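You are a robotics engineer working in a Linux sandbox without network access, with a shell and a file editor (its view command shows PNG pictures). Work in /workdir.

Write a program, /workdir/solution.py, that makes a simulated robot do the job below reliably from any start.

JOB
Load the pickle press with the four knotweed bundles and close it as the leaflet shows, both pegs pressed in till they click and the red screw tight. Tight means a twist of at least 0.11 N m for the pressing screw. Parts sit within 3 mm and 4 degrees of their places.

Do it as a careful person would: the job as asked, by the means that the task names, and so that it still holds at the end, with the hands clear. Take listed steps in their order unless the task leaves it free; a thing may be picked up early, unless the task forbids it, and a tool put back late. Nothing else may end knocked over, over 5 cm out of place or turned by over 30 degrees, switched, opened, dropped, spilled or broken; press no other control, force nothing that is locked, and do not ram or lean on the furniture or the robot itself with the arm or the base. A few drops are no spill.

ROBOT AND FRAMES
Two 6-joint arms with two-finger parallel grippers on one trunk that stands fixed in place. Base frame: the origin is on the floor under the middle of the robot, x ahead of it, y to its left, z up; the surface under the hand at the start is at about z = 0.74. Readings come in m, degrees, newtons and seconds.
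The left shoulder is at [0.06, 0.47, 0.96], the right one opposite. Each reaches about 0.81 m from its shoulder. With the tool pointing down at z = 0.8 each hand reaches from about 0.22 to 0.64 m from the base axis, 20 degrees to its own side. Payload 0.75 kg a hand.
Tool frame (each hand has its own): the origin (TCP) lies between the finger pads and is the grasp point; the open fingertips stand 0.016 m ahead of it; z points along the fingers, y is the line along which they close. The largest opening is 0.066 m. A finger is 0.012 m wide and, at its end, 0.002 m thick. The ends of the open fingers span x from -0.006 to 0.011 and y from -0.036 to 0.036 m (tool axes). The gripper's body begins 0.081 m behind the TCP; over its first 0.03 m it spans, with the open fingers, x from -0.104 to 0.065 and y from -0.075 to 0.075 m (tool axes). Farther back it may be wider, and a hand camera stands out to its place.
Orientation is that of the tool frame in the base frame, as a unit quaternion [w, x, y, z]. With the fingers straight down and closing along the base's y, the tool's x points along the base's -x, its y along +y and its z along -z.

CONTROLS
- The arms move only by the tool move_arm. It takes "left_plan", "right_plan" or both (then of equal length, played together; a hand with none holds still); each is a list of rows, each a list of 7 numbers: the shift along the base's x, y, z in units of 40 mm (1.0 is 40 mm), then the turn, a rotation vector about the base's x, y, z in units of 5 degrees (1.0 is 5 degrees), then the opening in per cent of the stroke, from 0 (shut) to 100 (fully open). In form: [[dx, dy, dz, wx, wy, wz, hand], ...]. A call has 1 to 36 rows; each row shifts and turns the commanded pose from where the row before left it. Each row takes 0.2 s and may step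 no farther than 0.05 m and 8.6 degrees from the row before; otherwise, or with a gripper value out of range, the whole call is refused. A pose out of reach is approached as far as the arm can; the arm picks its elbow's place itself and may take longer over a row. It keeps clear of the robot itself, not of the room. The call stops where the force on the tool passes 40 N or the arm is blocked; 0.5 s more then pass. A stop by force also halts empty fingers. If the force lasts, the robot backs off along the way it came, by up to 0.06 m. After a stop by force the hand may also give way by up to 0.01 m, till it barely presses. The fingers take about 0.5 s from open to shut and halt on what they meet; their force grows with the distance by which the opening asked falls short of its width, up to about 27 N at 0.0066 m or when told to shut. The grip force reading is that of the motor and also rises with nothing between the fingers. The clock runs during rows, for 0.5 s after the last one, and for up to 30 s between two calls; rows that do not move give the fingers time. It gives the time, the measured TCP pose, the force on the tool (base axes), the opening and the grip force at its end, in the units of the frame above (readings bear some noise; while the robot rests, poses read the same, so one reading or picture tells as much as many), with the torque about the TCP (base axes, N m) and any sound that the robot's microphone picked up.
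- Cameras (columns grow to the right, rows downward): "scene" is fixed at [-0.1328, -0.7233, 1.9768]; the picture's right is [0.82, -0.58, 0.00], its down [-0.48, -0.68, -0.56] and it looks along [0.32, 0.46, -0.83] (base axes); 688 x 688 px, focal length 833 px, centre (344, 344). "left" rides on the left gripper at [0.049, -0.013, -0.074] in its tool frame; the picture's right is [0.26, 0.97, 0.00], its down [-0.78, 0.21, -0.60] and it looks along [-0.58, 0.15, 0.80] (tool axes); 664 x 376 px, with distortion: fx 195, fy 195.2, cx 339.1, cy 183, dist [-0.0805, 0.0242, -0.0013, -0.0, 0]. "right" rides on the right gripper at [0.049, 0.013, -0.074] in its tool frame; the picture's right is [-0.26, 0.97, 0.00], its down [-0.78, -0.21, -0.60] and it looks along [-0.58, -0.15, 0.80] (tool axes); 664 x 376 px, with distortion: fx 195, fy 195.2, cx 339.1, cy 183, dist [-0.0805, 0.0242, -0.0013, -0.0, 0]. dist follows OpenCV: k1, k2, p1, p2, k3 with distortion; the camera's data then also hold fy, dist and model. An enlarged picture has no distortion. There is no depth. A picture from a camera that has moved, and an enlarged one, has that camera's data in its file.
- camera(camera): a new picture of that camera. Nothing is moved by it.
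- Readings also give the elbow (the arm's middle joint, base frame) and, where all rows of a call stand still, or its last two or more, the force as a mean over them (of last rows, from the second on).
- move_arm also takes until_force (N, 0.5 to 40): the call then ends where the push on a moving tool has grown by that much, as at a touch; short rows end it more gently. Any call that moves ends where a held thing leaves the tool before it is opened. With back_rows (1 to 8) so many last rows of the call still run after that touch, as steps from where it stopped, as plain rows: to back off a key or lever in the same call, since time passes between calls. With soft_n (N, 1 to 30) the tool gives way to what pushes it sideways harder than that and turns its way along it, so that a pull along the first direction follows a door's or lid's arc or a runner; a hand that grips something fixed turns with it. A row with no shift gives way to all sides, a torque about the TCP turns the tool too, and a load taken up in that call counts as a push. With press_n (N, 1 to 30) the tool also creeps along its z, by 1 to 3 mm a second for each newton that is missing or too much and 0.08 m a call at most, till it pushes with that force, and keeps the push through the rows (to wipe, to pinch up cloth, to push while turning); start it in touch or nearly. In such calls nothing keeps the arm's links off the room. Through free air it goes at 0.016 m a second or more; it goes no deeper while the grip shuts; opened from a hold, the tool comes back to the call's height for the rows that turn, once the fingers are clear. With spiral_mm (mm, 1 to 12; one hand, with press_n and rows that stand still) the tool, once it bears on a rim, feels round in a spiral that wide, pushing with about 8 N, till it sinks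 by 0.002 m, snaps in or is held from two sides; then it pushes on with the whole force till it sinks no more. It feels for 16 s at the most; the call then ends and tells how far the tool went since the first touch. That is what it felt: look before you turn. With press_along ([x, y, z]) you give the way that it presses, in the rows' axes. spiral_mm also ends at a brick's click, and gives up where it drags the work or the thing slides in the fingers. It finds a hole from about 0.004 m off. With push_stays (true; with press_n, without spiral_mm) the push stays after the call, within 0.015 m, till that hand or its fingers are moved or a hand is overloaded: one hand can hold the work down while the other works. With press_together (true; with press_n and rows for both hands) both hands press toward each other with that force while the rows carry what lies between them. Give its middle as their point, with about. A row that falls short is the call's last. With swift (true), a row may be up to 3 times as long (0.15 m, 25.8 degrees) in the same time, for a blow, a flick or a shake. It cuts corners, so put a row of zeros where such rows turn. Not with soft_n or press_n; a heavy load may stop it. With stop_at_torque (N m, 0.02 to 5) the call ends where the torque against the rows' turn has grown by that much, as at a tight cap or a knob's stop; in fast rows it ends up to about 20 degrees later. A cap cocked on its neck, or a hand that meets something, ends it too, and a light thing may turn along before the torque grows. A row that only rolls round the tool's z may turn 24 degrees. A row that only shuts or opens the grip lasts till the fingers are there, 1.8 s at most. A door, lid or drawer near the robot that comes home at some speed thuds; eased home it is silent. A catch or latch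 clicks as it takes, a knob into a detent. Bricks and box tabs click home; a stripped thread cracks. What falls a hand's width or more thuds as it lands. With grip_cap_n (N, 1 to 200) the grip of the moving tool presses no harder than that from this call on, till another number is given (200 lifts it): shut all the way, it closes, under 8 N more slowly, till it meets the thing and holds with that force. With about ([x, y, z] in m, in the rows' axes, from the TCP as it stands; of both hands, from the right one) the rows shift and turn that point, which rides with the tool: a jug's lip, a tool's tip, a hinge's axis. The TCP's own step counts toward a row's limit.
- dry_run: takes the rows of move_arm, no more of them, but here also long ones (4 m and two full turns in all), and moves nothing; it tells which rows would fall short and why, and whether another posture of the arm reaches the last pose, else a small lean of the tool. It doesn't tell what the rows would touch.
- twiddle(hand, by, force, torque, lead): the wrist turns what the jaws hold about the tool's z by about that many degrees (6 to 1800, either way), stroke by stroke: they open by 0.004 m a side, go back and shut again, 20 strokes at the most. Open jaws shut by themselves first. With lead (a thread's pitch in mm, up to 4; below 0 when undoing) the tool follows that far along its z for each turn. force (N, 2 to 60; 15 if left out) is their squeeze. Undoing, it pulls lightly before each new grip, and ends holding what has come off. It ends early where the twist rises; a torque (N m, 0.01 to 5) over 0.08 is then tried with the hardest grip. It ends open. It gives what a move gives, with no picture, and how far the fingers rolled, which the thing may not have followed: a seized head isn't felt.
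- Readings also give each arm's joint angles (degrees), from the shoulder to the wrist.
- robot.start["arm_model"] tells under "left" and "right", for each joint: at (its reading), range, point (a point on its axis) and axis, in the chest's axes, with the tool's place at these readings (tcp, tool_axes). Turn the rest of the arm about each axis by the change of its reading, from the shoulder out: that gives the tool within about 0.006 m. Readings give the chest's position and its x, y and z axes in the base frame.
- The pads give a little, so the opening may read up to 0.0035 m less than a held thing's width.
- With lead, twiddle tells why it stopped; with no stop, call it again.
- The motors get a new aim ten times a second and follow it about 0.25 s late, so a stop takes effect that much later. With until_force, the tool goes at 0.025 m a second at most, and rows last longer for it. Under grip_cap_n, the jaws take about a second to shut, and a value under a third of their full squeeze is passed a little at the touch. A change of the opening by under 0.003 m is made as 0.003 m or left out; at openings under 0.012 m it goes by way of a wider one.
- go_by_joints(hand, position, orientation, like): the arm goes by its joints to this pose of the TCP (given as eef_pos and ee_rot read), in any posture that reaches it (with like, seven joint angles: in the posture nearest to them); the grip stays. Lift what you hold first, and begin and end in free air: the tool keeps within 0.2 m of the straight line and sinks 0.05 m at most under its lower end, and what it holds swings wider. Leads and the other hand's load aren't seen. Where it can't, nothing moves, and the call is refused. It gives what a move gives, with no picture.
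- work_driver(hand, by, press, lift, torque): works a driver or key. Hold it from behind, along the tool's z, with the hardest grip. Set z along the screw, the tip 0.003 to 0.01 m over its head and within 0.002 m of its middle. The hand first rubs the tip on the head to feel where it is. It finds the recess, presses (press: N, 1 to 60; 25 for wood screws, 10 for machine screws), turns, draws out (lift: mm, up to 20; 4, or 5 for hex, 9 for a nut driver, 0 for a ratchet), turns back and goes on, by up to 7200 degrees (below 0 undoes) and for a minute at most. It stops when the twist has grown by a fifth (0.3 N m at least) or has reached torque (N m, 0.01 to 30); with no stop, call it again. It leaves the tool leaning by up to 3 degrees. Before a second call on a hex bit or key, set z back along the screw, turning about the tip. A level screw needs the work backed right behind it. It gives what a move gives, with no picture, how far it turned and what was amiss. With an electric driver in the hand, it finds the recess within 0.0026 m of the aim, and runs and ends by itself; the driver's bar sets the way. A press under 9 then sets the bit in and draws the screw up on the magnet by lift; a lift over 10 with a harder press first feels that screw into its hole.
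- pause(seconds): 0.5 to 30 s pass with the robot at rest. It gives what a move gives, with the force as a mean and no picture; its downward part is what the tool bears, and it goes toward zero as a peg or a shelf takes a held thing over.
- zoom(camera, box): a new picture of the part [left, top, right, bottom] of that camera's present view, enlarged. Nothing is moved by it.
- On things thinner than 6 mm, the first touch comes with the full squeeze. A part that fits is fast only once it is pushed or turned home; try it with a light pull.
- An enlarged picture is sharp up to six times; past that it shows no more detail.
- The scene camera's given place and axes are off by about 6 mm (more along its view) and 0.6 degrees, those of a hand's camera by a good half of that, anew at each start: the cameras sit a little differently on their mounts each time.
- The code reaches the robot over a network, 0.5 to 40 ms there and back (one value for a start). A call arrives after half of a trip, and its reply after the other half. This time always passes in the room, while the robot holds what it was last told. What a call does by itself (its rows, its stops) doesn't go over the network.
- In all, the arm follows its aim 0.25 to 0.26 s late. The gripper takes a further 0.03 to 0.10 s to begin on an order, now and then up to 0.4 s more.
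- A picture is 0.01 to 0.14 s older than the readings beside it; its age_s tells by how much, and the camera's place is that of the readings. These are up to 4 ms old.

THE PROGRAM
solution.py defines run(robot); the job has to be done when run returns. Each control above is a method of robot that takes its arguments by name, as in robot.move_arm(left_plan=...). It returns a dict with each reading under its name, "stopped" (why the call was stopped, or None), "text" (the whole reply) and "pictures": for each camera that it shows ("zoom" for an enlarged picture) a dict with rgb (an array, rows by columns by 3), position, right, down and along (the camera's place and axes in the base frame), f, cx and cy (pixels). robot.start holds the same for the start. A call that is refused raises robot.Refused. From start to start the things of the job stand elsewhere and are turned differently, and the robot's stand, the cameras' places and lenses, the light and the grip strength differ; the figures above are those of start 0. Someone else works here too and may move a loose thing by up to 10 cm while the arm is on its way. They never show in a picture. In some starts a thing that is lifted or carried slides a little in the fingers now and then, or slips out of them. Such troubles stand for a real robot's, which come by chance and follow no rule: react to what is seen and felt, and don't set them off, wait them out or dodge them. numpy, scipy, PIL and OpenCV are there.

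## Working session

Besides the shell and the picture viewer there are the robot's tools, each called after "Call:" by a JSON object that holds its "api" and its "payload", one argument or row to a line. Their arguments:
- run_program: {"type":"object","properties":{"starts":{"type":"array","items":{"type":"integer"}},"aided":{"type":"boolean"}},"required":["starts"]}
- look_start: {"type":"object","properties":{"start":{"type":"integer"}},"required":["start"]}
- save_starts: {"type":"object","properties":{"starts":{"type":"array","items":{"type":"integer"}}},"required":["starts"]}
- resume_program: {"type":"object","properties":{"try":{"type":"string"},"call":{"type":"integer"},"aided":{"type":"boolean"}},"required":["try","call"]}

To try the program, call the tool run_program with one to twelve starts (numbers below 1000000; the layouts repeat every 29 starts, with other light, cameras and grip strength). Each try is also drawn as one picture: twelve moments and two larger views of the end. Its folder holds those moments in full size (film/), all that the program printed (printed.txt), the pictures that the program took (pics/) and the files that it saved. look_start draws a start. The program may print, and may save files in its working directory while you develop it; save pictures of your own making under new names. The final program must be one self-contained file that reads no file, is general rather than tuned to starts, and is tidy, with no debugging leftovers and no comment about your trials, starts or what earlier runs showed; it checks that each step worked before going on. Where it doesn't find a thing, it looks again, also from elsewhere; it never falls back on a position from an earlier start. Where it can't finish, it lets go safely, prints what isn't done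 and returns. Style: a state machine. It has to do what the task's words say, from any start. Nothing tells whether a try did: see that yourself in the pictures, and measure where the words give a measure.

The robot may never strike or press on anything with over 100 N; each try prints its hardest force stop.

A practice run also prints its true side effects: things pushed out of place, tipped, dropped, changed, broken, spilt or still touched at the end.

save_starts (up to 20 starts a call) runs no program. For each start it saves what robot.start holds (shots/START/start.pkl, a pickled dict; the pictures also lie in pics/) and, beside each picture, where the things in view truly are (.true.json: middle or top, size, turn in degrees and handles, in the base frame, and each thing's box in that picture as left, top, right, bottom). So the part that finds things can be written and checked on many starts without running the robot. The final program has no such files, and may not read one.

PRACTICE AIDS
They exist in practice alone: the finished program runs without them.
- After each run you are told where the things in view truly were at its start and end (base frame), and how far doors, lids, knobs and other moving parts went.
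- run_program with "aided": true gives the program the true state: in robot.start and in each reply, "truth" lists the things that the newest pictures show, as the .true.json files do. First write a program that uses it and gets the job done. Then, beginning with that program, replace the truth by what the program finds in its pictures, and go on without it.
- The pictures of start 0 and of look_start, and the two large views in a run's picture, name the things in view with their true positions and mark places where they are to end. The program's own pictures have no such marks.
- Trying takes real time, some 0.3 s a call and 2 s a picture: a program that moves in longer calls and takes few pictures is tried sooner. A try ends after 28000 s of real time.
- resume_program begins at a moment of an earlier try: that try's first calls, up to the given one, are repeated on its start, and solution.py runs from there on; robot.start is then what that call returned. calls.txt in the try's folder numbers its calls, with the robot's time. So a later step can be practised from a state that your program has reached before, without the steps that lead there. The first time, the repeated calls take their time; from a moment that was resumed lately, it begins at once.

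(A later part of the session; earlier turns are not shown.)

Call:
{"api": "run_program", "payload": {
  "starts": [151,152,153,154,155,156,157,158,159,160],
  "aided": false
}}

```text
start 151: the program ran to its end; ended at 1309 s after 930 calls; force stops 0; side effects: none; picture: runs/083_start151/film.png
truly, at the start (base frame, m): pickle press tub middle [0.486, 0.07, 0.773], turned -89.0 degrees; drain grid middle [0.46, 0.266, 0.761], turned 0.0 degrees; knotweed bundle middle [0.365, 0.474, 0.759], turned -5.0 degrees; knotweed bundle middle [0.433, 0.393, 0.762], turned -2.0 degrees; knotweed bundle middle [0.487, 0.389, 0.762], turned 1.0 degrees; knotweed bundle middle [0.62, 0.484, 0.754], turned -38.0 degrees; pressing plate middle [0.447, -0.13, 0.758], turned -3.0 degrees; pickle press lid middle [0.44, -0.25, 0.761], turned -3.0 degrees; locking peg middle [0.408, -0.466, 0.75], turned 27.0 degrees; locking peg middle [0.477, -0.376, 0.758], turned 66.0 degrees; pressing screw middle [0.314, -0.37, 0.757], turned 53.0 degrees; pickle press board middle [0.441, -0.234, 0.754], turned -93.0 degrees; knotweed bundle board middle [0.46, 0.328, 0.744], turned -90.0 degrees; pickle press leaflet middle [0.728, 0.059, 0.873], turned -93.0 degrees
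truly, at the end (base frame, m): pickle press tub middle [0.403, 0.081, 0.773], turned 180.0 degrees; drain grid middle [0.405, 0.08, 0.757], turned 0.0 degrees; knotweed bundle middle [0.464, 0.081, 0.762], turned -179.0 degrees; knotweed bundle middle [0.38, 0.082, 0.762], turned 0.0 degrees; knotweed bundle middle [0.426, 0.081, 0.762], turned 0.0 degrees; knotweed bundle middle [0.342, 0.081, 0.762], turned 180.0 degrees; pressing plate middle [0.403, 0.079, 0.786], turned 0.0 degrees; pickle press lid middle [0.404, 0.081, 0.813], turned -1.0 degrees; locking peg middle [0.499, 0.08, 0.811], turned -162.0 degrees; locking peg middle [0.307, 0.081, 0.811], turned -65.0 degrees; pressing screw middle [0.404, 0.081, 0.821], turned 119.0 degrees; pickle press board middle [0.441, -0.233, 0.754], turned -93.0 degrees
Trying to lay the four bundles on the grid: the bundle does not sit in its place
Trying to put the lid on: the lid did not sink into the tub
The press is loaded and closed, both pegs have clicked and the screw is tight.

start 152: the program ran to its end; ended at 1162 s after 801 calls; force stops 0; side effects: none; picture: runs/083_start152/film.png
truly, at the start (base frame, m): pickle press tub middle [0.451, 0.046, 0.773], turned -12.0 degrees; drain grid middle [0.46, 0.266, 0.761], turned 0.0 degrees; knotweed bundle middle [0.379, 0.388, 0.762], turned 2.0 degrees; knotweed bundle middle [0.433, 0.393, 0.762], turned -2.0 degrees; knotweed bundle middle [0.487, 0.389, 0.762], turned 1.0 degrees; knotweed bundle middle [0.663, 0.429, 0.754], turned -68.0 degrees; pressing plate middle [0.397, -0.108, 0.758], turned -3.0 degrees; pickle press lid middle [0.437, -0.237, 0.761], turned -2.0 degrees; locking peg middle [0.599, -0.4, 0.75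], turned -17.0 degrees; locking peg middle [0.327, -0.339, 0.758], turned -105.0 degrees; pressing screw middle [0.665, -0.324, 0.753], turned 172.0 degrees; knotweed bundle board middle [0.46, 0.328, 0.744], turned -90.0 degrees; pickle press board middle [0.438, -0.221, 0.754], turned -92.0 degrees; pickle press leaflet middle [0.73, 0.048, 0.873], turned -81.0 degrees
truly, at the end (base frame, m): pickle press tub middle [0.396, 0.075, 0.773], turned -1.0 degrees; drain grid middle [0.396, 0.075, 0.757], turned -2.0 degrees; knotweed bundle middle [0.335, 0.077, 0.762], turned -1.0 degrees; knotweed bundle middle [0.456, 0.073, 0.762], turned -1.0 degrees; knotweed bundle middle [0.372, 0.076, 0.762], turned -1.0 degrees; knotweed bundle middle [0.419, 0.075, 0.762], turned 179.0 degrees; pressing plate middle [0.398, 0.076, 0.786], turned -2.0 degrees; pickle press lid middle [0.396, 0.074, 0.813], turned -2.0 degrees; locking peg middle [0.3, 0.077, 0.811], turned -89.0 degrees; locking peg middle [0.492, 0.073, 0.811], turned -137.0 degrees; pressing screw middle [0.396, 0.074, 0.821], turned 178.0 degrees; pickle press board middle [0.438, -0.221, 0.754], turned -92.0 degrees
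Trying to lay the four bundles on the grid: the bundle is not where it was
Trying to press both pegs in till they click: the peg is not where it was
The press is loaded and closed, both pegs have clicked and the screw is tight.

start 153: the program ran to its end; ended at 1487 s after 981 calls; force stops 0; side effects: none; picture: runs/083_start153/film.png
truly, at the start (base frame, m): pickle press tub middle [0.483, 0.029, 0.773], turned -10.0 degrees; drain grid middle [0.51, 0.216, 0.761], turned 0.0 degrees; knotweed bundle middle [0.474, 0.462, 0.754], turned -86.0 degrees; knotweed bundle middle [0.483, 0.343, 0.762], turned -2.0 degrees; knotweed bundle middle [0.537, 0.339, 0.762], turned 1.0 degrees; knotweed bundle middle [0.74, 0.381, 0.754], turned -158.0 degrees; pressing plate middle [0.511, -0.149, 0.758], turned -6.0 degrees; pickle press lid middle [0.5, -0.269, 0.761], turned -6.0 degrees; locking peg middle [0.486, -0.475, 0.75], turned -179.0 degrees; locking peg middle [0.361, -0.472, 0.75], turned -3.0 degrees; pressing screw middle [0.606, -0.518, 0.753], turned 135.0 degrees; knotweed bundle board middle [0.51, 0.278, 0.744], turned -90.0 degrees; pickle press board middle [0.501, -0.253, 0.754], turned -96.0 degrees
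truly, at the end (base frame, m): pickle press tub middle [0.398, 0.038, 0.773], turned -86.0 degrees; drain grid middle [0.398, 0.039, 0.757], turned 94.0 degrees; knotweed bundle middle [0.393, 0.096, 0.762], turned -85.0 degrees; knotweed bundle middle [0.401, -0.022, 0.762], turned 94.0 degrees; knotweed bundle middle [0.396, 0.061, 0.762], turned 94.0 degrees; knotweed bundle middle [0.399, 0.013, 0.762], turned -85.0 degrees; pressing plate middle [0.399, 0.038, 0.786], turned -86.0 degrees; pickle press lid middle [0.398, 0.037, 0.813], turned -86.0 degrees; locking peg middle [0.391, 0.134, 0.811], turned -154.0 degrees; locking peg middle [0.404, -0.058, 0.811], turned -95.0 degrees; pressing screw middle [0.398, 0.037, 0.821], turned 116.0 degrees
Trying to put the grid into the tub: the grid is not where it was
Trying to lay the four bundles on the grid: the bundle does not sit in its place
Trying to lay the four bundles on the grid: the bundle does not sit in its place
Trying to lay the four bundles on the grid: the bundle slipped out of the fingers
Trying to lay the four bundles on the grid: no hand could bring the bundle to its place
Trying to press both pegs in till they click: the tub is not to be seen
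Trying to put the screw into the lid: the fingers met something on the way to the screw
Trying to put the screw into the lid: the screw slipped out of the fingers
The press is loaded and closed, both pegs have clicked and the screw is tight.

start 154: the program ran to its end; ended at 1260 s after 874 calls; force stops 0; side effects: none; picture: runs/083_start154/film.png
truly, at the start (base frame, m): pickle press tub middle [0.477, 0.073, 0.773], turned -179.0 degrees; drain grid middle [0.46, 0.266, 0.761], turned 0.0 degrees; knotweed bundle middle [0.366, 0.486, 0.758], turned -29.0 degrees; knotweed bundle middle [0.417, 0.377, 0.762], turned 20.0 degrees; knotweed bundle middle [0.487, 0.389, 0.762], turned 1.0 degrees; knotweed bundle middle [0.587, 0.24, 0.754], turned -2.0 degrees; pressing plate middle [0.423, -0.095, 0.758], turned -134.0 degrees; pickle press lid middle [0.452, -0.258, 0.761], turned 0.0 degrees; locking peg middle [0.296, -0.345, 0.75], turned 23.0 degrees; locking peg middle [0.738, -0.229, 0.75], turned 72.0 degrees; pressing screw middle [0.491, -0.424, 0.751], turned -125.0 degrees; pickle press board middle [0.452, -0.242, 0.754], turned -90.0 degrees
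truly, at the end (base frame, m): pickle press tub middle [0.354, 0.079, 0.773], turned -94.0 degrees; drain grid middle [0.354, 0.079, 0.757], turned 86.0 degrees; knotweed bundle middle [0.358, 0.141, 0.762], turned -93.0 degrees; knotweed bundle middle [0.353, 0.019, 0.762], turned 88.0 degrees; knotweed bundle middle [0.353, 0.056, 0.762], turned 87.0 degrees; pressing plate middle [0.353, 0.078, 0.786], turned -94.0 degrees; pickle press lid middle [0.354, 0.078, 0.813], turned 86.0 degrees; locking peg middle [0.36, 0.174, 0.811], turned -153.0 degrees; locking peg middle [0.348, -0.017, 0.811], turned -67.0 degrees; pressing screw middle [0.354, 0.078, 0.821], turned 117.0 degrees; pickle press board middle [0.452, -0.242, 0.754], turned -90.0 degrees
Trying to lay the four bundles on the grid: the bundle does not sit in its place
Trying to press both pegs in till they click: no hand could bring the peg to its place
Trying to press both pegs in till they click: no hand could bring the peg to its place
The press is loaded and closed, both pegs have clicked and the screw is tight.

start 155: the program ran to its end; ended at 1158 s after 779 calls; force stops 0; side effects: none; picture: runs/083_start155/film.png
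truly, at the start (base frame, m): pickle press tub middle [0.458, -0.007, 0.773], turned -175.0 degrees; drain grid middle [0.461, 0.217, 0.761], turned -2.0 degrees; knotweed bundle middle [0.384, 0.342, 0.762], turned 0.0 degrees; knotweed bundle middle [0.438, 0.345, 0.762], turned -4.0 degrees; knotweed bundle middle [0.492, 0.339, 0.762], turned -1.0 degrees; knotweed bundle middle [0.611, 0.324, 0.754], turned -10.0 degrees; pressing plate middle [0.411, -0.163, 0.758], turned 4.0 degrees; pickle press lid middle [0.419, -0.283, 0.761], turned 4.0 degrees; locking peg middle [0.336, -0.518, 0.75], turned 83.0 degrees; locking peg middle [0.638, -0.266, 0.75], turned -149.0 degrees; pressing screw middle [0.411, -0.449, 0.753], turned 82.0 degrees; pickle press board middle [0.418, -0.267, 0.754], turned -86.0 degrees; knotweed bundle board middle [0.463, 0.279, 0.744], turned -92.0 degrees
truly, at the end (base frame, m): pickle press tub middle [0.347, 0.037, 0.773], turned -98.0 degrees; drain grid middle [0.346, 0.037, 0.757], turned 82.0 degrees; knotweed bundle middle [0.355, 0.095, 0.762], turned -99.0 degrees; knotweed bundle middle [0.339, -0.023, 0.762], turned 84.0 degrees; knotweed bundle middle [0.343, 0.013, 0.762], turned 83.0 degrees; pressing plate middle [0.347, 0.037, 0.786], turned -98.0 degrees; pickle press lid middle [0.347, 0.037, 0.813], turned 82.0 degrees; locking peg middle [0.359, 0.132, 0.811], turned -94.0 degrees; locking peg middle [0.334, -0.058, 0.811], turned -83.0 degrees; pressing screw middle [0.347, 0.037, 0.821], turned 98.0 degrees; pickle press board middle [0.418, -0.267, 0.754], turned -86.0 degrees
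Trying to stand the tub within easy reach: the tub is not where it was
Trying to lay the four bundles on the grid: the bundle does not sit in its place
The press is loaded and closed, both pegs have clicked and the screw is tight.

start 156: the program ran to its end; ended at 747 s after 555 calls; force stops 0; side effects: none; picture: runs/083_start156/film.png
truly, at the start (base frame, m): pickle press tub middle [0.508, 0.165, 0.773], turned -96.0 degrees; drain grid middle [0.476, 0.366, 0.761], turned 0.0 degrees; knotweed bundle middle [0.395, 0.488, 0.762], turned 2.0 degrees; knotweed bundle middle [0.449, 0.493, 0.762], turned -2.0 degrees; knotweed bundle middle [0.503, 0.489, 0.762], turned 1.0 degrees; knotweed bundle middle [0.579, 0.502, 0.762], turned 3.0 degrees; pressing plate middle [0.483, -0.03, 0.758], turned -4.0 degrees; pickle press lid middle [0.474, -0.15, 0.761], turned -4.0 degrees; locking peg middle [0.298, -0.371, 0.75], turned -114.0 degrees; locking peg middle [0.371, -0.397, 0.75], turned 73.0 degrees; pressing screw middle [0.439, -0.311, 0.753], turned 96.0 degrees; knotweed bundle board middle [0.476, 0.428, 0.744], turned -90.0 degrees; pickle press board middle [0.475, -0.134, 0.754], turned -94.0 degrees; pickle press leaflet middle [0.729, 0.186, 0.873], turned -88.0 degrees
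truly, at the end (base frame, m): pickle press tub middle [0.369, 0.145, 0.773], turned -89.0 degrees; drain grid middle [0.369, 0.146, 0.757], turned -88.0 degrees; knotweed bundle middle [0.371, 0.084, 0.762], turned 92.0 degrees; knotweed bundle middle [0.368, 0.205, 0.762], turned -89.0 degrees; knotweed bundle middle [0.368, 0.169, 0.762], turned -87.0 degrees; knotweed bundle middle [0.37, 0.122, 0.762], turned 91.0 degrees; pressing plate middle [0.369, 0.145, 0.786], turned 91.0 degrees; pickle press lid middle [0.37, 0.145, 0.813], turned 91.0 degrees; locking peg middle [0.298, -0.371, 0.75], turned -114.0 degrees; locking peg middle [0.367, 0.241, 0.811], turned -145.0 degrees; pressing screw middle [0.439, -0.311, 0.753], turned 96.0 degrees
Trying to press both pegs in till they click: no hand can look at the peg
Trying to press both pegs in till they click: no hand can get at the peg
Trying to press both pegs in till they click: no hand can look at the peg
Trying to press both pegs in till they click: no hand can get at the peg
Trying to press both pegs in till they click: no hand can look at the peg
Trying to press both pegs in till they click: no hand can get at the peg
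Trying to press both pegs in till they click: no hand can look at the peg
Trying to press both pegs in till they click: no hand can get at the peg
Trying to press both pegs in till they click: no hand can look at the peg
Trying to press both pegs in till they click: no hand can get at the peg
Trying to press both pegs in till they click: no hand can look at the peg
Trying to press both pegs in till they click: no hand can get at the peg
Trying to press both pegs in till they click: no hand can look at the peg
Trying to press both pegs in till they click: no hand can get at the peg
Trying to press both pegs in till they click: no hand can look at the peg
Trying to press both pegs in till they click: no hand can get at the peg
Not done: press both pegs in till they click; put the screw into the lid; tighten the screw

start 157: the program ran to its end; ended at 1176 s after 828 calls; force stops 0; side effects: none; picture: runs/083_start157/film.png
truly, at the start (base frame, m): pickle press tub middle [0.42, 0.105, 0.773], turned -92.0 degrees; drain grid middle [0.468, 0.291, 0.761], turned 172.0 degrees; knotweed bundle middle [0.298, 0.48, 0.762], turned 13.0 degrees; knotweed bundle middle [0.372, 0.443, 0.762], turned -3.0 degrees; knotweed bundle middle [0.426, 0.439, 0.762], turned 0.0 degrees; knotweed bundle middle [0.526, 0.482, 0.759], turned 60.0 degrees; pressing plate middle [0.416, -0.084, 0.758], turned -1.0 degrees; pickle press lid middle [0.414, -0.204, 0.761], turned -1.0 degrees; locking peg middle [0.658, -0.265, 0.75], turned -114.0 degrees; locking peg middle [0.379, -0.337, 0.758], turned 57.0 degrees; pressing screw middle [0.501, -0.418, 0.753], turned 150.0 degrees; pickle press board middle [0.414, -0.188, 0.754], turned -91.0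 degrees; knotweed bundle board middle [0.398, 0.378, 0.744], turned -91.0 degrees; pickle press leaflet middle [0.679, 0.08, 0.873], turned -91.0 degrees
truly, at the end (base frame, m): pickle press tub middle [0.356, 0.098, 0.773], turned 162.0 degrees; drain grid middle [0.356, 0.098, 0.757], turned 163.0 degrees; knotweed bundle middle [0.333, 0.104, 0.762], turned 163.0 degrees; knotweed bundle middle [0.412, 0.08, 0.762], turned 163.0 degrees; knotweed bundle middle [0.377, 0.091, 0.762], turned 163.0 degrees; knotweed bundle middle [0.298, 0.117, 0.762], turned -17.0 degrees; pressing plate middle [0.354, 0.098, 0.786], turned -17.0 degrees; pickle press lid middle [0.356, 0.097, 0.813], turned -18.0 degrees; locking peg middle [0.264, 0.126, 0.811], turned -81.0 degrees; locking peg middle [0.448, 0.069, 0.811], turned -61.0 degrees; pressing screw middle [0.356, 0.097, 0.821], turned 179.0 degrees; pickle press board middle [0.414, -0.188, 0.754], turned -91.0 degrees; knotweed bundle board middle [0.398, 0.378, 0.744], turned -91.0 degrees
Trying to lay the four bundles on the grid: the bundle does not sit in its place
The press is loaded and closed, both pegs have clicked and the screw is tight.

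start 158: the program ran to its end; ended at 1130 s after 770 calls; force stops 0; side effects: none; picture: runs/083_start158/film.png
truly, at the start (base frame, m): pickle press tub middle [0.42, -0.047, 0.773], turned 2.0 degrees; drain grid middle [0.477, 0.118, 0.759], turned 64.0 degrees; knotweed bundle middle [0.61, 0.41, 0.754], turned 88.0 degrees; knotweed bundle middle [0.383, 0.343, 0.762], turned -2.0 degrees; knotweed bundle middle [0.453, 0.308, 0.762], turned -148.0 degrees; knotweed bundle middle [0.564, 0.285, 0.754], turned -14.0 degrees; pressing plate middle [0.393, -0.189, 0.758], turned 2.0 degrees; pickle press lid middle [0.396, -0.309, 0.761], turned 2.0 degrees; locking peg middle [0.548, -0.314, 0.75], turned -61.0 degrees; locking peg middle [0.291, -0.168, 0.758], turned 116.0 degrees; pressing screw middle [0.541, -0.423, 0.753], turned -35.0 degrees; knotweed bundle board middle [0.41, 0.278, 0.744], turned -90.0 degrees; pickle press board middle [0.396, -0.293, 0.754], turned -88.0 degrees; pickle press leaflet middle [0.675, 0.01, 0.873], turned -90.0 degrees
truly, at the end (base frame, m): pickle press tub middle [0.302, 0.052, 0.773], turned 94.0 degrees; drain grid middle [0.302, 0.051, 0.757], turned 94.0 degrees; knotweed bundle middle [0.303, 0.029, 0.762], turned 94.0 degrees; knotweed bundle middle [0.306, -0.009, 0.762], turned 95.0 degrees; knotweed bundle middle [0.297, 0.111, 0.762], turned 95.0 degrees; knotweed bundle middle [0.3, 0.074, 0.762], turned 94.0 degrees; pressing plate middle [0.302, 0.05, 0.786], turned -87.0 degrees; pickle press lid middle [0.302, 0.052, 0.813], turned -87.0 degrees; locking peg middle [0.296, 0.147, 0.811], turned -144.0 degrees; locking peg middle [0.308, -0.044, 0.811], turned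 -69.0 degrees; pressing screw middle [0.302, 0.052, 0.821], turned -162.0 degrees; pickle press board middle [0.396, -0.293, 0.754], turned -88.0 degrees; knotweed bundle board middle [0.41, 0.278, 0.744], turned -90.0 degrees
The press is loaded and closed, both pegs have clicked and the screw is tight.

start 159: the program ran to its end; ended at 1186 s after 858 calls; force stops 0; side effects: none; picture: runs/083_start159/film.png
truly, at the start (base frame, m): pickle press tub middle [0.365, 0.089, 0.773], turned -149.0 degrees; drain grid middle [0.36, 0.266, 0.761], turned 0.0 degrees; knotweed bundle middle [0.451, 0.529, 0.754], turned 43.0 degrees; knotweed bundle middle [0.333, 0.393, 0.762], turned -2.0 degrees; knotweed bundle middle [0.387, 0.389, 0.762], turned 1.0 degrees; knotweed bundle middle [0.494, 0.401, 0.759], turned 132.0 degrees; pressing plate middle [0.363, -0.135, 0.758], turned 0.0 degrees; pickle press lid middle [0.362, -0.255, 0.761], turned 0.0 degrees; locking peg middle [0.273, -0.037, 0.75], turned -87.0 degrees; locking peg middle [0.614, -0.329, 0.75], turned -44.0 degrees; pressing screw middle [0.418, -0.443, 0.753], turned 28.0 degrees; knotweed bundle board middle [0.36, 0.328, 0.744], turned -90.0 degrees; pickle press board middle [0.362, -0.239, 0.754], turned -90.0 degrees; pickle press leaflet middle [0.631, 0.061, 0.873], turned -91.0 degrees
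truly, at the end (base frame, m): pickle press tub middle [0.357, 0.082, 0.773], turned -150.0 degrees; drain grid middle [0.356, 0.082, 0.757], turned -151.0 degrees; knotweed bundle middle [0.378, 0.094, 0.762], turned 31.0 degrees; knotweed bundle middle [0.305, 0.052, 0.762], turned 30.0 degrees; knotweed bundle middle [0.338, 0.072, 0.762], turned 30.0 degrees; knotweed bundle middle [0.41, 0.112, 0.762], turned -149.0 degrees; pressing plate middle [0.357, 0.084, 0.786], turned -150.0 degrees; pickle press lid middle [0.358, 0.082, 0.813], turned -150.0 degrees; locking peg middle [0.274, 0.034, 0.811], turned -46.0 degrees; locking peg middle [0.44, 0.13, 0.811], turned -101.0 degrees; pressing screw middle [0.358, 0.082, 0.821], turned -179.0 degrees; knotweed bundle board middle [0.36, 0.328, 0.744], turned -90.0 degrees; pickle press board middle [0.362, -0.239, 0.754], turned -90.0 degrees
Trying to lay the four bundles on the grid: the bundle does not sit in its place
Trying to press both pegs in till they click: the tub is not to be seen
The press is loaded and closed, both pegs have clicked and the screw is tight.

start 160: the program ran to its end; ended at 1292 s after 872 calls; force stops 0; side effects: none; picture: runs/083_start160/film.png
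truly, at the start (base frame, m): pickle press tub middle [0.385, -0.036, 0.773], turned 117.0 degrees; drain grid middle [0.41, 0.166, 0.761], turned 0.0 degrees; knotweed bundle middle [0.329, 0.288, 0.762], turned 2.0 degrees; knotweed bundle middle [0.383, 0.293, 0.762], turned -2.0 degrees; knotweed bundle middle [0.437, 0.289, 0.762], turned 1.0 degrees; knotweed bundle middle [0.512, 0.275, 0.762], turned 78.0 degrees; pressing plate middle [0.41, -0.239, 0.758], turned 0.0 degrees; pickle press lid middle [0.41, -0.359, 0.761], turned 0.0 degrees; locking peg middle [0.554, -0.258, 0.75], turned -2.0 degrees; locking peg middle [0.564, -0.33, 0.75], turned -71.0 degrees; pressing screw middle [0.337, -0.574, 0.753], turned -7.0 degrees; pickle press board middle [0.41, -0.343, 0.754], turned -90.0 degrees; knotweed bundle board middle [0.41, 0.228, 0.744], turned -90.0 degrees; pickle press leaflet middle [0.676, -0.02, 0.873], turned -91.0 degrees
truly, at the end (base frame, m): pickle press tub middle [0.302, -0.02, 0.773], turned 92.0 degrees; drain grid middle [0.301, -0.02, 0.757], turned 92.0 degrees; knotweed bundle middle [0.298, 0.039, 0.762], turned -90.0 degrees; knotweed bundle middle [0.304, -0.08, 0.762], turned 93.0 degrees; knotweed bundle middle [0.301, 0.004, 0.762], turned 93.0 degrees; knotweed bundle middle [0.302, -0.042, 0.762], turned 93.0 degrees; pressing plate middle [0.301, -0.019, 0.786], turned 93.0 degrees; pickle press lid middle [0.302, -0.02, 0.813], turned 92.0 degrees; locking peg middle [0.305, -0.116, 0.811], turned 75.0 degrees; locking peg middle [0.298, 0.076, 0.811], turned -47.0 degrees; pressing screw middle [0.302, -0.02, 0.821], turned -163.0 degrees; knotweed bundle board middle [0.41, 0.228, 0.744], turned -90.0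 degrees; pickle press board middle [0.41, -0.343, 0.754], turned -90.0 degrees
The press is loaded and closed, both pegs have clicked and the screw is tight.
```

```bash
cd /workdir; cat dev/ends.py; head -c 900 dev/e075.txt; ls runs/083_start151
```

```text
import re,sys,numpy as np
txt=open(sys.argv[1]).read()
for line in txt.strip().split('\n'):
    s,rest=line.split(':',1)
    T=[(n.strip(),np.array(eval(p)),float(y)) for n,p,y in re.findall(r'([a-z ]+) \[?(\[[^\]]+\]) (\S+?)(?:;|$)',rest)]
    tub=[t for t in T if t[0]=='tub'][0]; lid=[t for t in T if t[0]=='lid'][0]
    pegs=[t[1] for t in T if t[0]=='peg']
    c,a=tub[1],np.radians(tub[2]); R=np.array([[np.cos(a),np.sin(a)],[-np.sin(a),np.cos(a)]])
    out=[];worst=0;wa=0
    for n,p,y in T:
        l=R@(p-c)[:2]*1000; dy=(y-tub[2]+90)%180-90
        if n=='b':
            x=min((-60,-23,23,60),key=lambda x:abs(x-l[0])); e=l-[x,0]
            out.append('B%+d(%.1f %.1f %+d)'%(x,*e,dy)); worst=max(worst,np.hypot(*e)); wa=max(wa,abs(dy))
        elif n in('grid','plate','lid'):
            out.append('%s(%.1f %.1f %+d)'%(n,*l,dy)); worst=max(worst,np.hypot(*l)); wa=max(wa,abs(dy))
    print(s,'worst %.1f mm %d deg'%(worst,wa),' '.join(out))
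123: tub [0.407, 0.081, 0.773] -7; grid [0.406, 0.082, 0.757] -7; b [0.346, 0.089, 0.762] -7; b [0.468, 0.075, 0.762] 173; b [0.383, 0.084, 0.762] -6; b [0.429, 0.079, 0.762] 174; plate [0.407, 0.081, 0.786] -7; lid [0.407, 0.081, 0.813] -7
124: tub [0.399, 0.044, 0.773] -90; grid [0.398, 0.044, 0.757] 90; b [0.398, 0.105, 0.762] -90; b [0.399, -0.015, 0.762] -89; b [0.398, 0.067, 0.762] 91; b [0.398, 0.02, 0.762] 90; plate [0.399, 0.045, 0.786] -90; lid [0.398, 0.044, 0.813] -90
125: tub [0.35, 0.07, 0.773] -86; grid [0.351, 0.071, 0.757] 94; b [0.355, 0.01, 0.762] 94; b [0.347, 0.13, 0.762] -86; b [0.348, 0.093, 0.762] 94; b [0.351, 0.048, 0.762] 94; plate [0.35, 0.069, 0.786] -86; lid [0.351, 0.07, 0.813] 94
126: tub [0.333, 0.06, 0.773] 175; grid [0.334, 0.059, 0.757] -5; b [0.31, 0.062, 0.762] -5; b [0.391, 0.055, 0.762] 175; b [0.358, 0.059, 0.762] 176; b [0.274, 0.065, 0.762] 175;calls.txt
film
film.png
pics
printed.txt
solution.py
```

```bash
cd /workdir; cat > dev/e083.txt <<'EOF'
151: tub [0.403, 0.081, 0.773] 180; grid [0.405, 0.08, 0.757] 0; b [0.464, 0.081, 0.762] -179; b [0.38, 0.082, 0.762] 0; b [0.426, 0.081, 0.762] 0; b [0.342, 0.081, 0.762] 180; plate [0.403, 0.079, 0.786] 0; lid [0.404, 0.081, 0.813] -1
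152: tub [0.396, 0.075, 0.773] -1; grid [0.396, 0.075, 0.757] -2; b [0.335, 0.077, 0.762] -1; b [0.456, 0.073, 0.762] -1; b [0.372, 0.076, 0.762] -1; b [0.419, 0.075, 0.762] 179; plate [0.398, 0.076, 0.786] -2; lid [0.396, 0.074, 0.813] -2
153: tub [0.398, 0.038, 0.773] -86; grid [0.398, 0.039, 0.757] 94; b [0.393, 0.096, 0.762] -85; b [0.401, -0.022, 0.762] 94; b [0.396, 0.061, 0.762] 94; b [0.399, 0.013, 0.762] -85; plate [0.399, 0.038, 0.786] -86; lid [0.398, 0.037, 0.813] -86
154: tub [0.354, 0.079, 0.773] -94; grid [0.354, 0.079, 0.757] 86; b [0.358, 0.141, 0.762] -93; b [0.353, 0.019, 0.762] 88; b [0.353, 0.056, 0.762] 87; plate [0.353, 0.078, 0.786] -94; lid [0.354, 0.078, 0.813] 86
155: tub [0.347, 0.037, 0.773] -98; grid [0.346, 0.037, 0.757] 82; b [0.355, 0.095, 0.762] -99; b [0.339, -0.023, 0.762] 84; b [0.343, 0.013, 0.762] 83; plate [0.347, 0.037, 0.786] -98; lid [0.347, 0.037, 0.813] 82
156: tub [0.369, 0.145, 0.773] -89; grid [0.369, 0.146, 0.757] -88; b [0.371, 0.084, 0.762] 92; b [0.368, 0.205, 0.762] -89; b [0.368, 0.169, 0.762] -87; b [0.37, 0.122, 0.762] 91; plate [0.369, 0.145, 0.786] 91; lid [0.37, 0.145, 0.813] 91
157: tub [0.356, 0.098, 0.773] 162; grid [0.356, 0.098, 0.757] 163; b [0.333, 0.104, 0.762] 163; b [0.412, 0.08, 0.762] 163; b [0.377, 0.091, 0.762] 163; b [0.298, 0.117, 0.762] -17; plate [0.354, 0.098, 0.786] -17; lid [0.356, 0.097, 0.813] -18
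158: tub [0.302, 0.052, 0.773] 94; grid [0.302, 0.051, 0.757] 94; b [0.303, 0.029, 0.762] 94; b [0.306, -0.009, 0.762] 95; b [0.297, 0.111, 0.762] 95; b [0.3, 0.074, 0.762] 94; plate [0.302, 0.05, 0.786] -87; lid [0.302, 0.052, 0.813] -87
159: tub [0.357, 0.082, 0.773] -150; grid [0.356, 0.082, 0.757] -151; b [0.378, 0.094, 0.762] 31; b [0.305, 0.052, 0.762] 30; b [0.338, 0.072, 0.762] 30; b [0.41, 0.112, 0.762] -149; plate [0.357, 0.084, 0.786] -150; lid [0.358, 0.082, 0.813] -150
160: tub [0.302, -0.02, 0.773] 92; grid [0.301, -0.02, 0.757] 92; b [0.298, 0.039, 0.762] -90; b [0.304, -0.08, 0.762] 93; b [0.301, 0.004, 0.762] 93; b [0.302, -0.042, 0.762] 93; plate [0.301, -0.019, 0.786] 93; lid [0.302, -0.02, 0.813] 92
EOF
python3 dev/ends.py dev/e083.txt
```

```text
151 worst 2.2 mm 1 deg grid(-2.0 1.0 +0) B-60(-1.0 -0.0 +1) B+23(0.0 -1.0 +0) B-23(0.0 -0.0 +0) B+60(1.0 0.0 +0) plate(-0.0 2.0 +0) lid(-1.0 -0.0 -1)
152 worst 2.2 mm 1 deg grid(0.0 0.0 -1) B-60(-1.0 0.9 +0) B+60(0.0 -1.0 +0) B-23(-1.0 0.6 +0) B+23(-0.0 0.4 +0) plate(2.0 1.0 -1) lid(0.0 -1.0 -1)
153 worst 2.1 mm 1 deg grid(-1.0 0.1 +0) B-60(1.8 -0.9 +1) B+60(0.1 -1.2 +0) B-23(-0.1 -0.4 +0) B+23(2.0 -0.7 +1) plate(0.1 1.0 +0) lid(1.0 -0.1 +0)
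154 worst 3.2 mm 2 deg grid(0.0 0.0 +0) B-60(-2.1 -0.3 +1) B+60(-0.1 3.2 +2) B+23(0.0 0.6 +1) plate(1.1 -0.9 +0) lid(1.0 0.1 +0)
155 worst 1.5 mm 2 deg grid(0.1 -1.0 +0) B-60(1.5 -0.1 -1) B+60(0.5 0.4 +2) B+23(1.3 -0.6 +1) plate(0.0 0.0 +0) lid(0.0 0.0 +0)
156 worst 1.4 mm 2 deg grid(-1.0 0.0 +1) B+60(1.0 0.9 +1) B-60(-0.0 0.0 +0) B-23(-1.0 -0.6 +2) B+23(0.0 0.6 +0) plate(0.0 0.0 +0) lid(0.0 1.0 +0)
157 worst 2.0 mm 1 deg grid(0.0 0.0 +1) B+23(0.7 1.4 +1) B-60(1.2 -0.2 +1) B-23(0.9 0.2 +1) B+60(1.0 -0.1 +1) plate(1.9 0.6 +1) lid(-0.3 1.0 +0)
158 worst 2.0 mm 1 deg grid(-1.0 0.1 +0) B-23(-0.0 0.6 +0) B-60(-1.1 0.3 +1) B+60(-0.8 0.9 +1) B+23(-0.9 0.5 +0) plate(-2.0 0.1 -1) lid(0.0 0.0 -1)
159 worst 2.0 mm 1 deg grid(0.9 -0.5 -1) B-23(-1.2 0.1 +1) B+60(0.0 -0.0 +0) B+23(-1.5 -0.8 +0) B-60(-0.9 0.5 +1) plate(-1.0 -1.7 +0) lid(-0.9 0.5 +0)
160 worst 2.1 mm 2 deg grid(0.0 1.0 +0) B+60(-0.9 1.9 -2) B-60(-0.0 0.1 +1) B+23(1.0 0.2 +1) B-23(1.0 0.8 +1) plate(1.0 1.0 +1) lid(0.0 0.0 +0)
```

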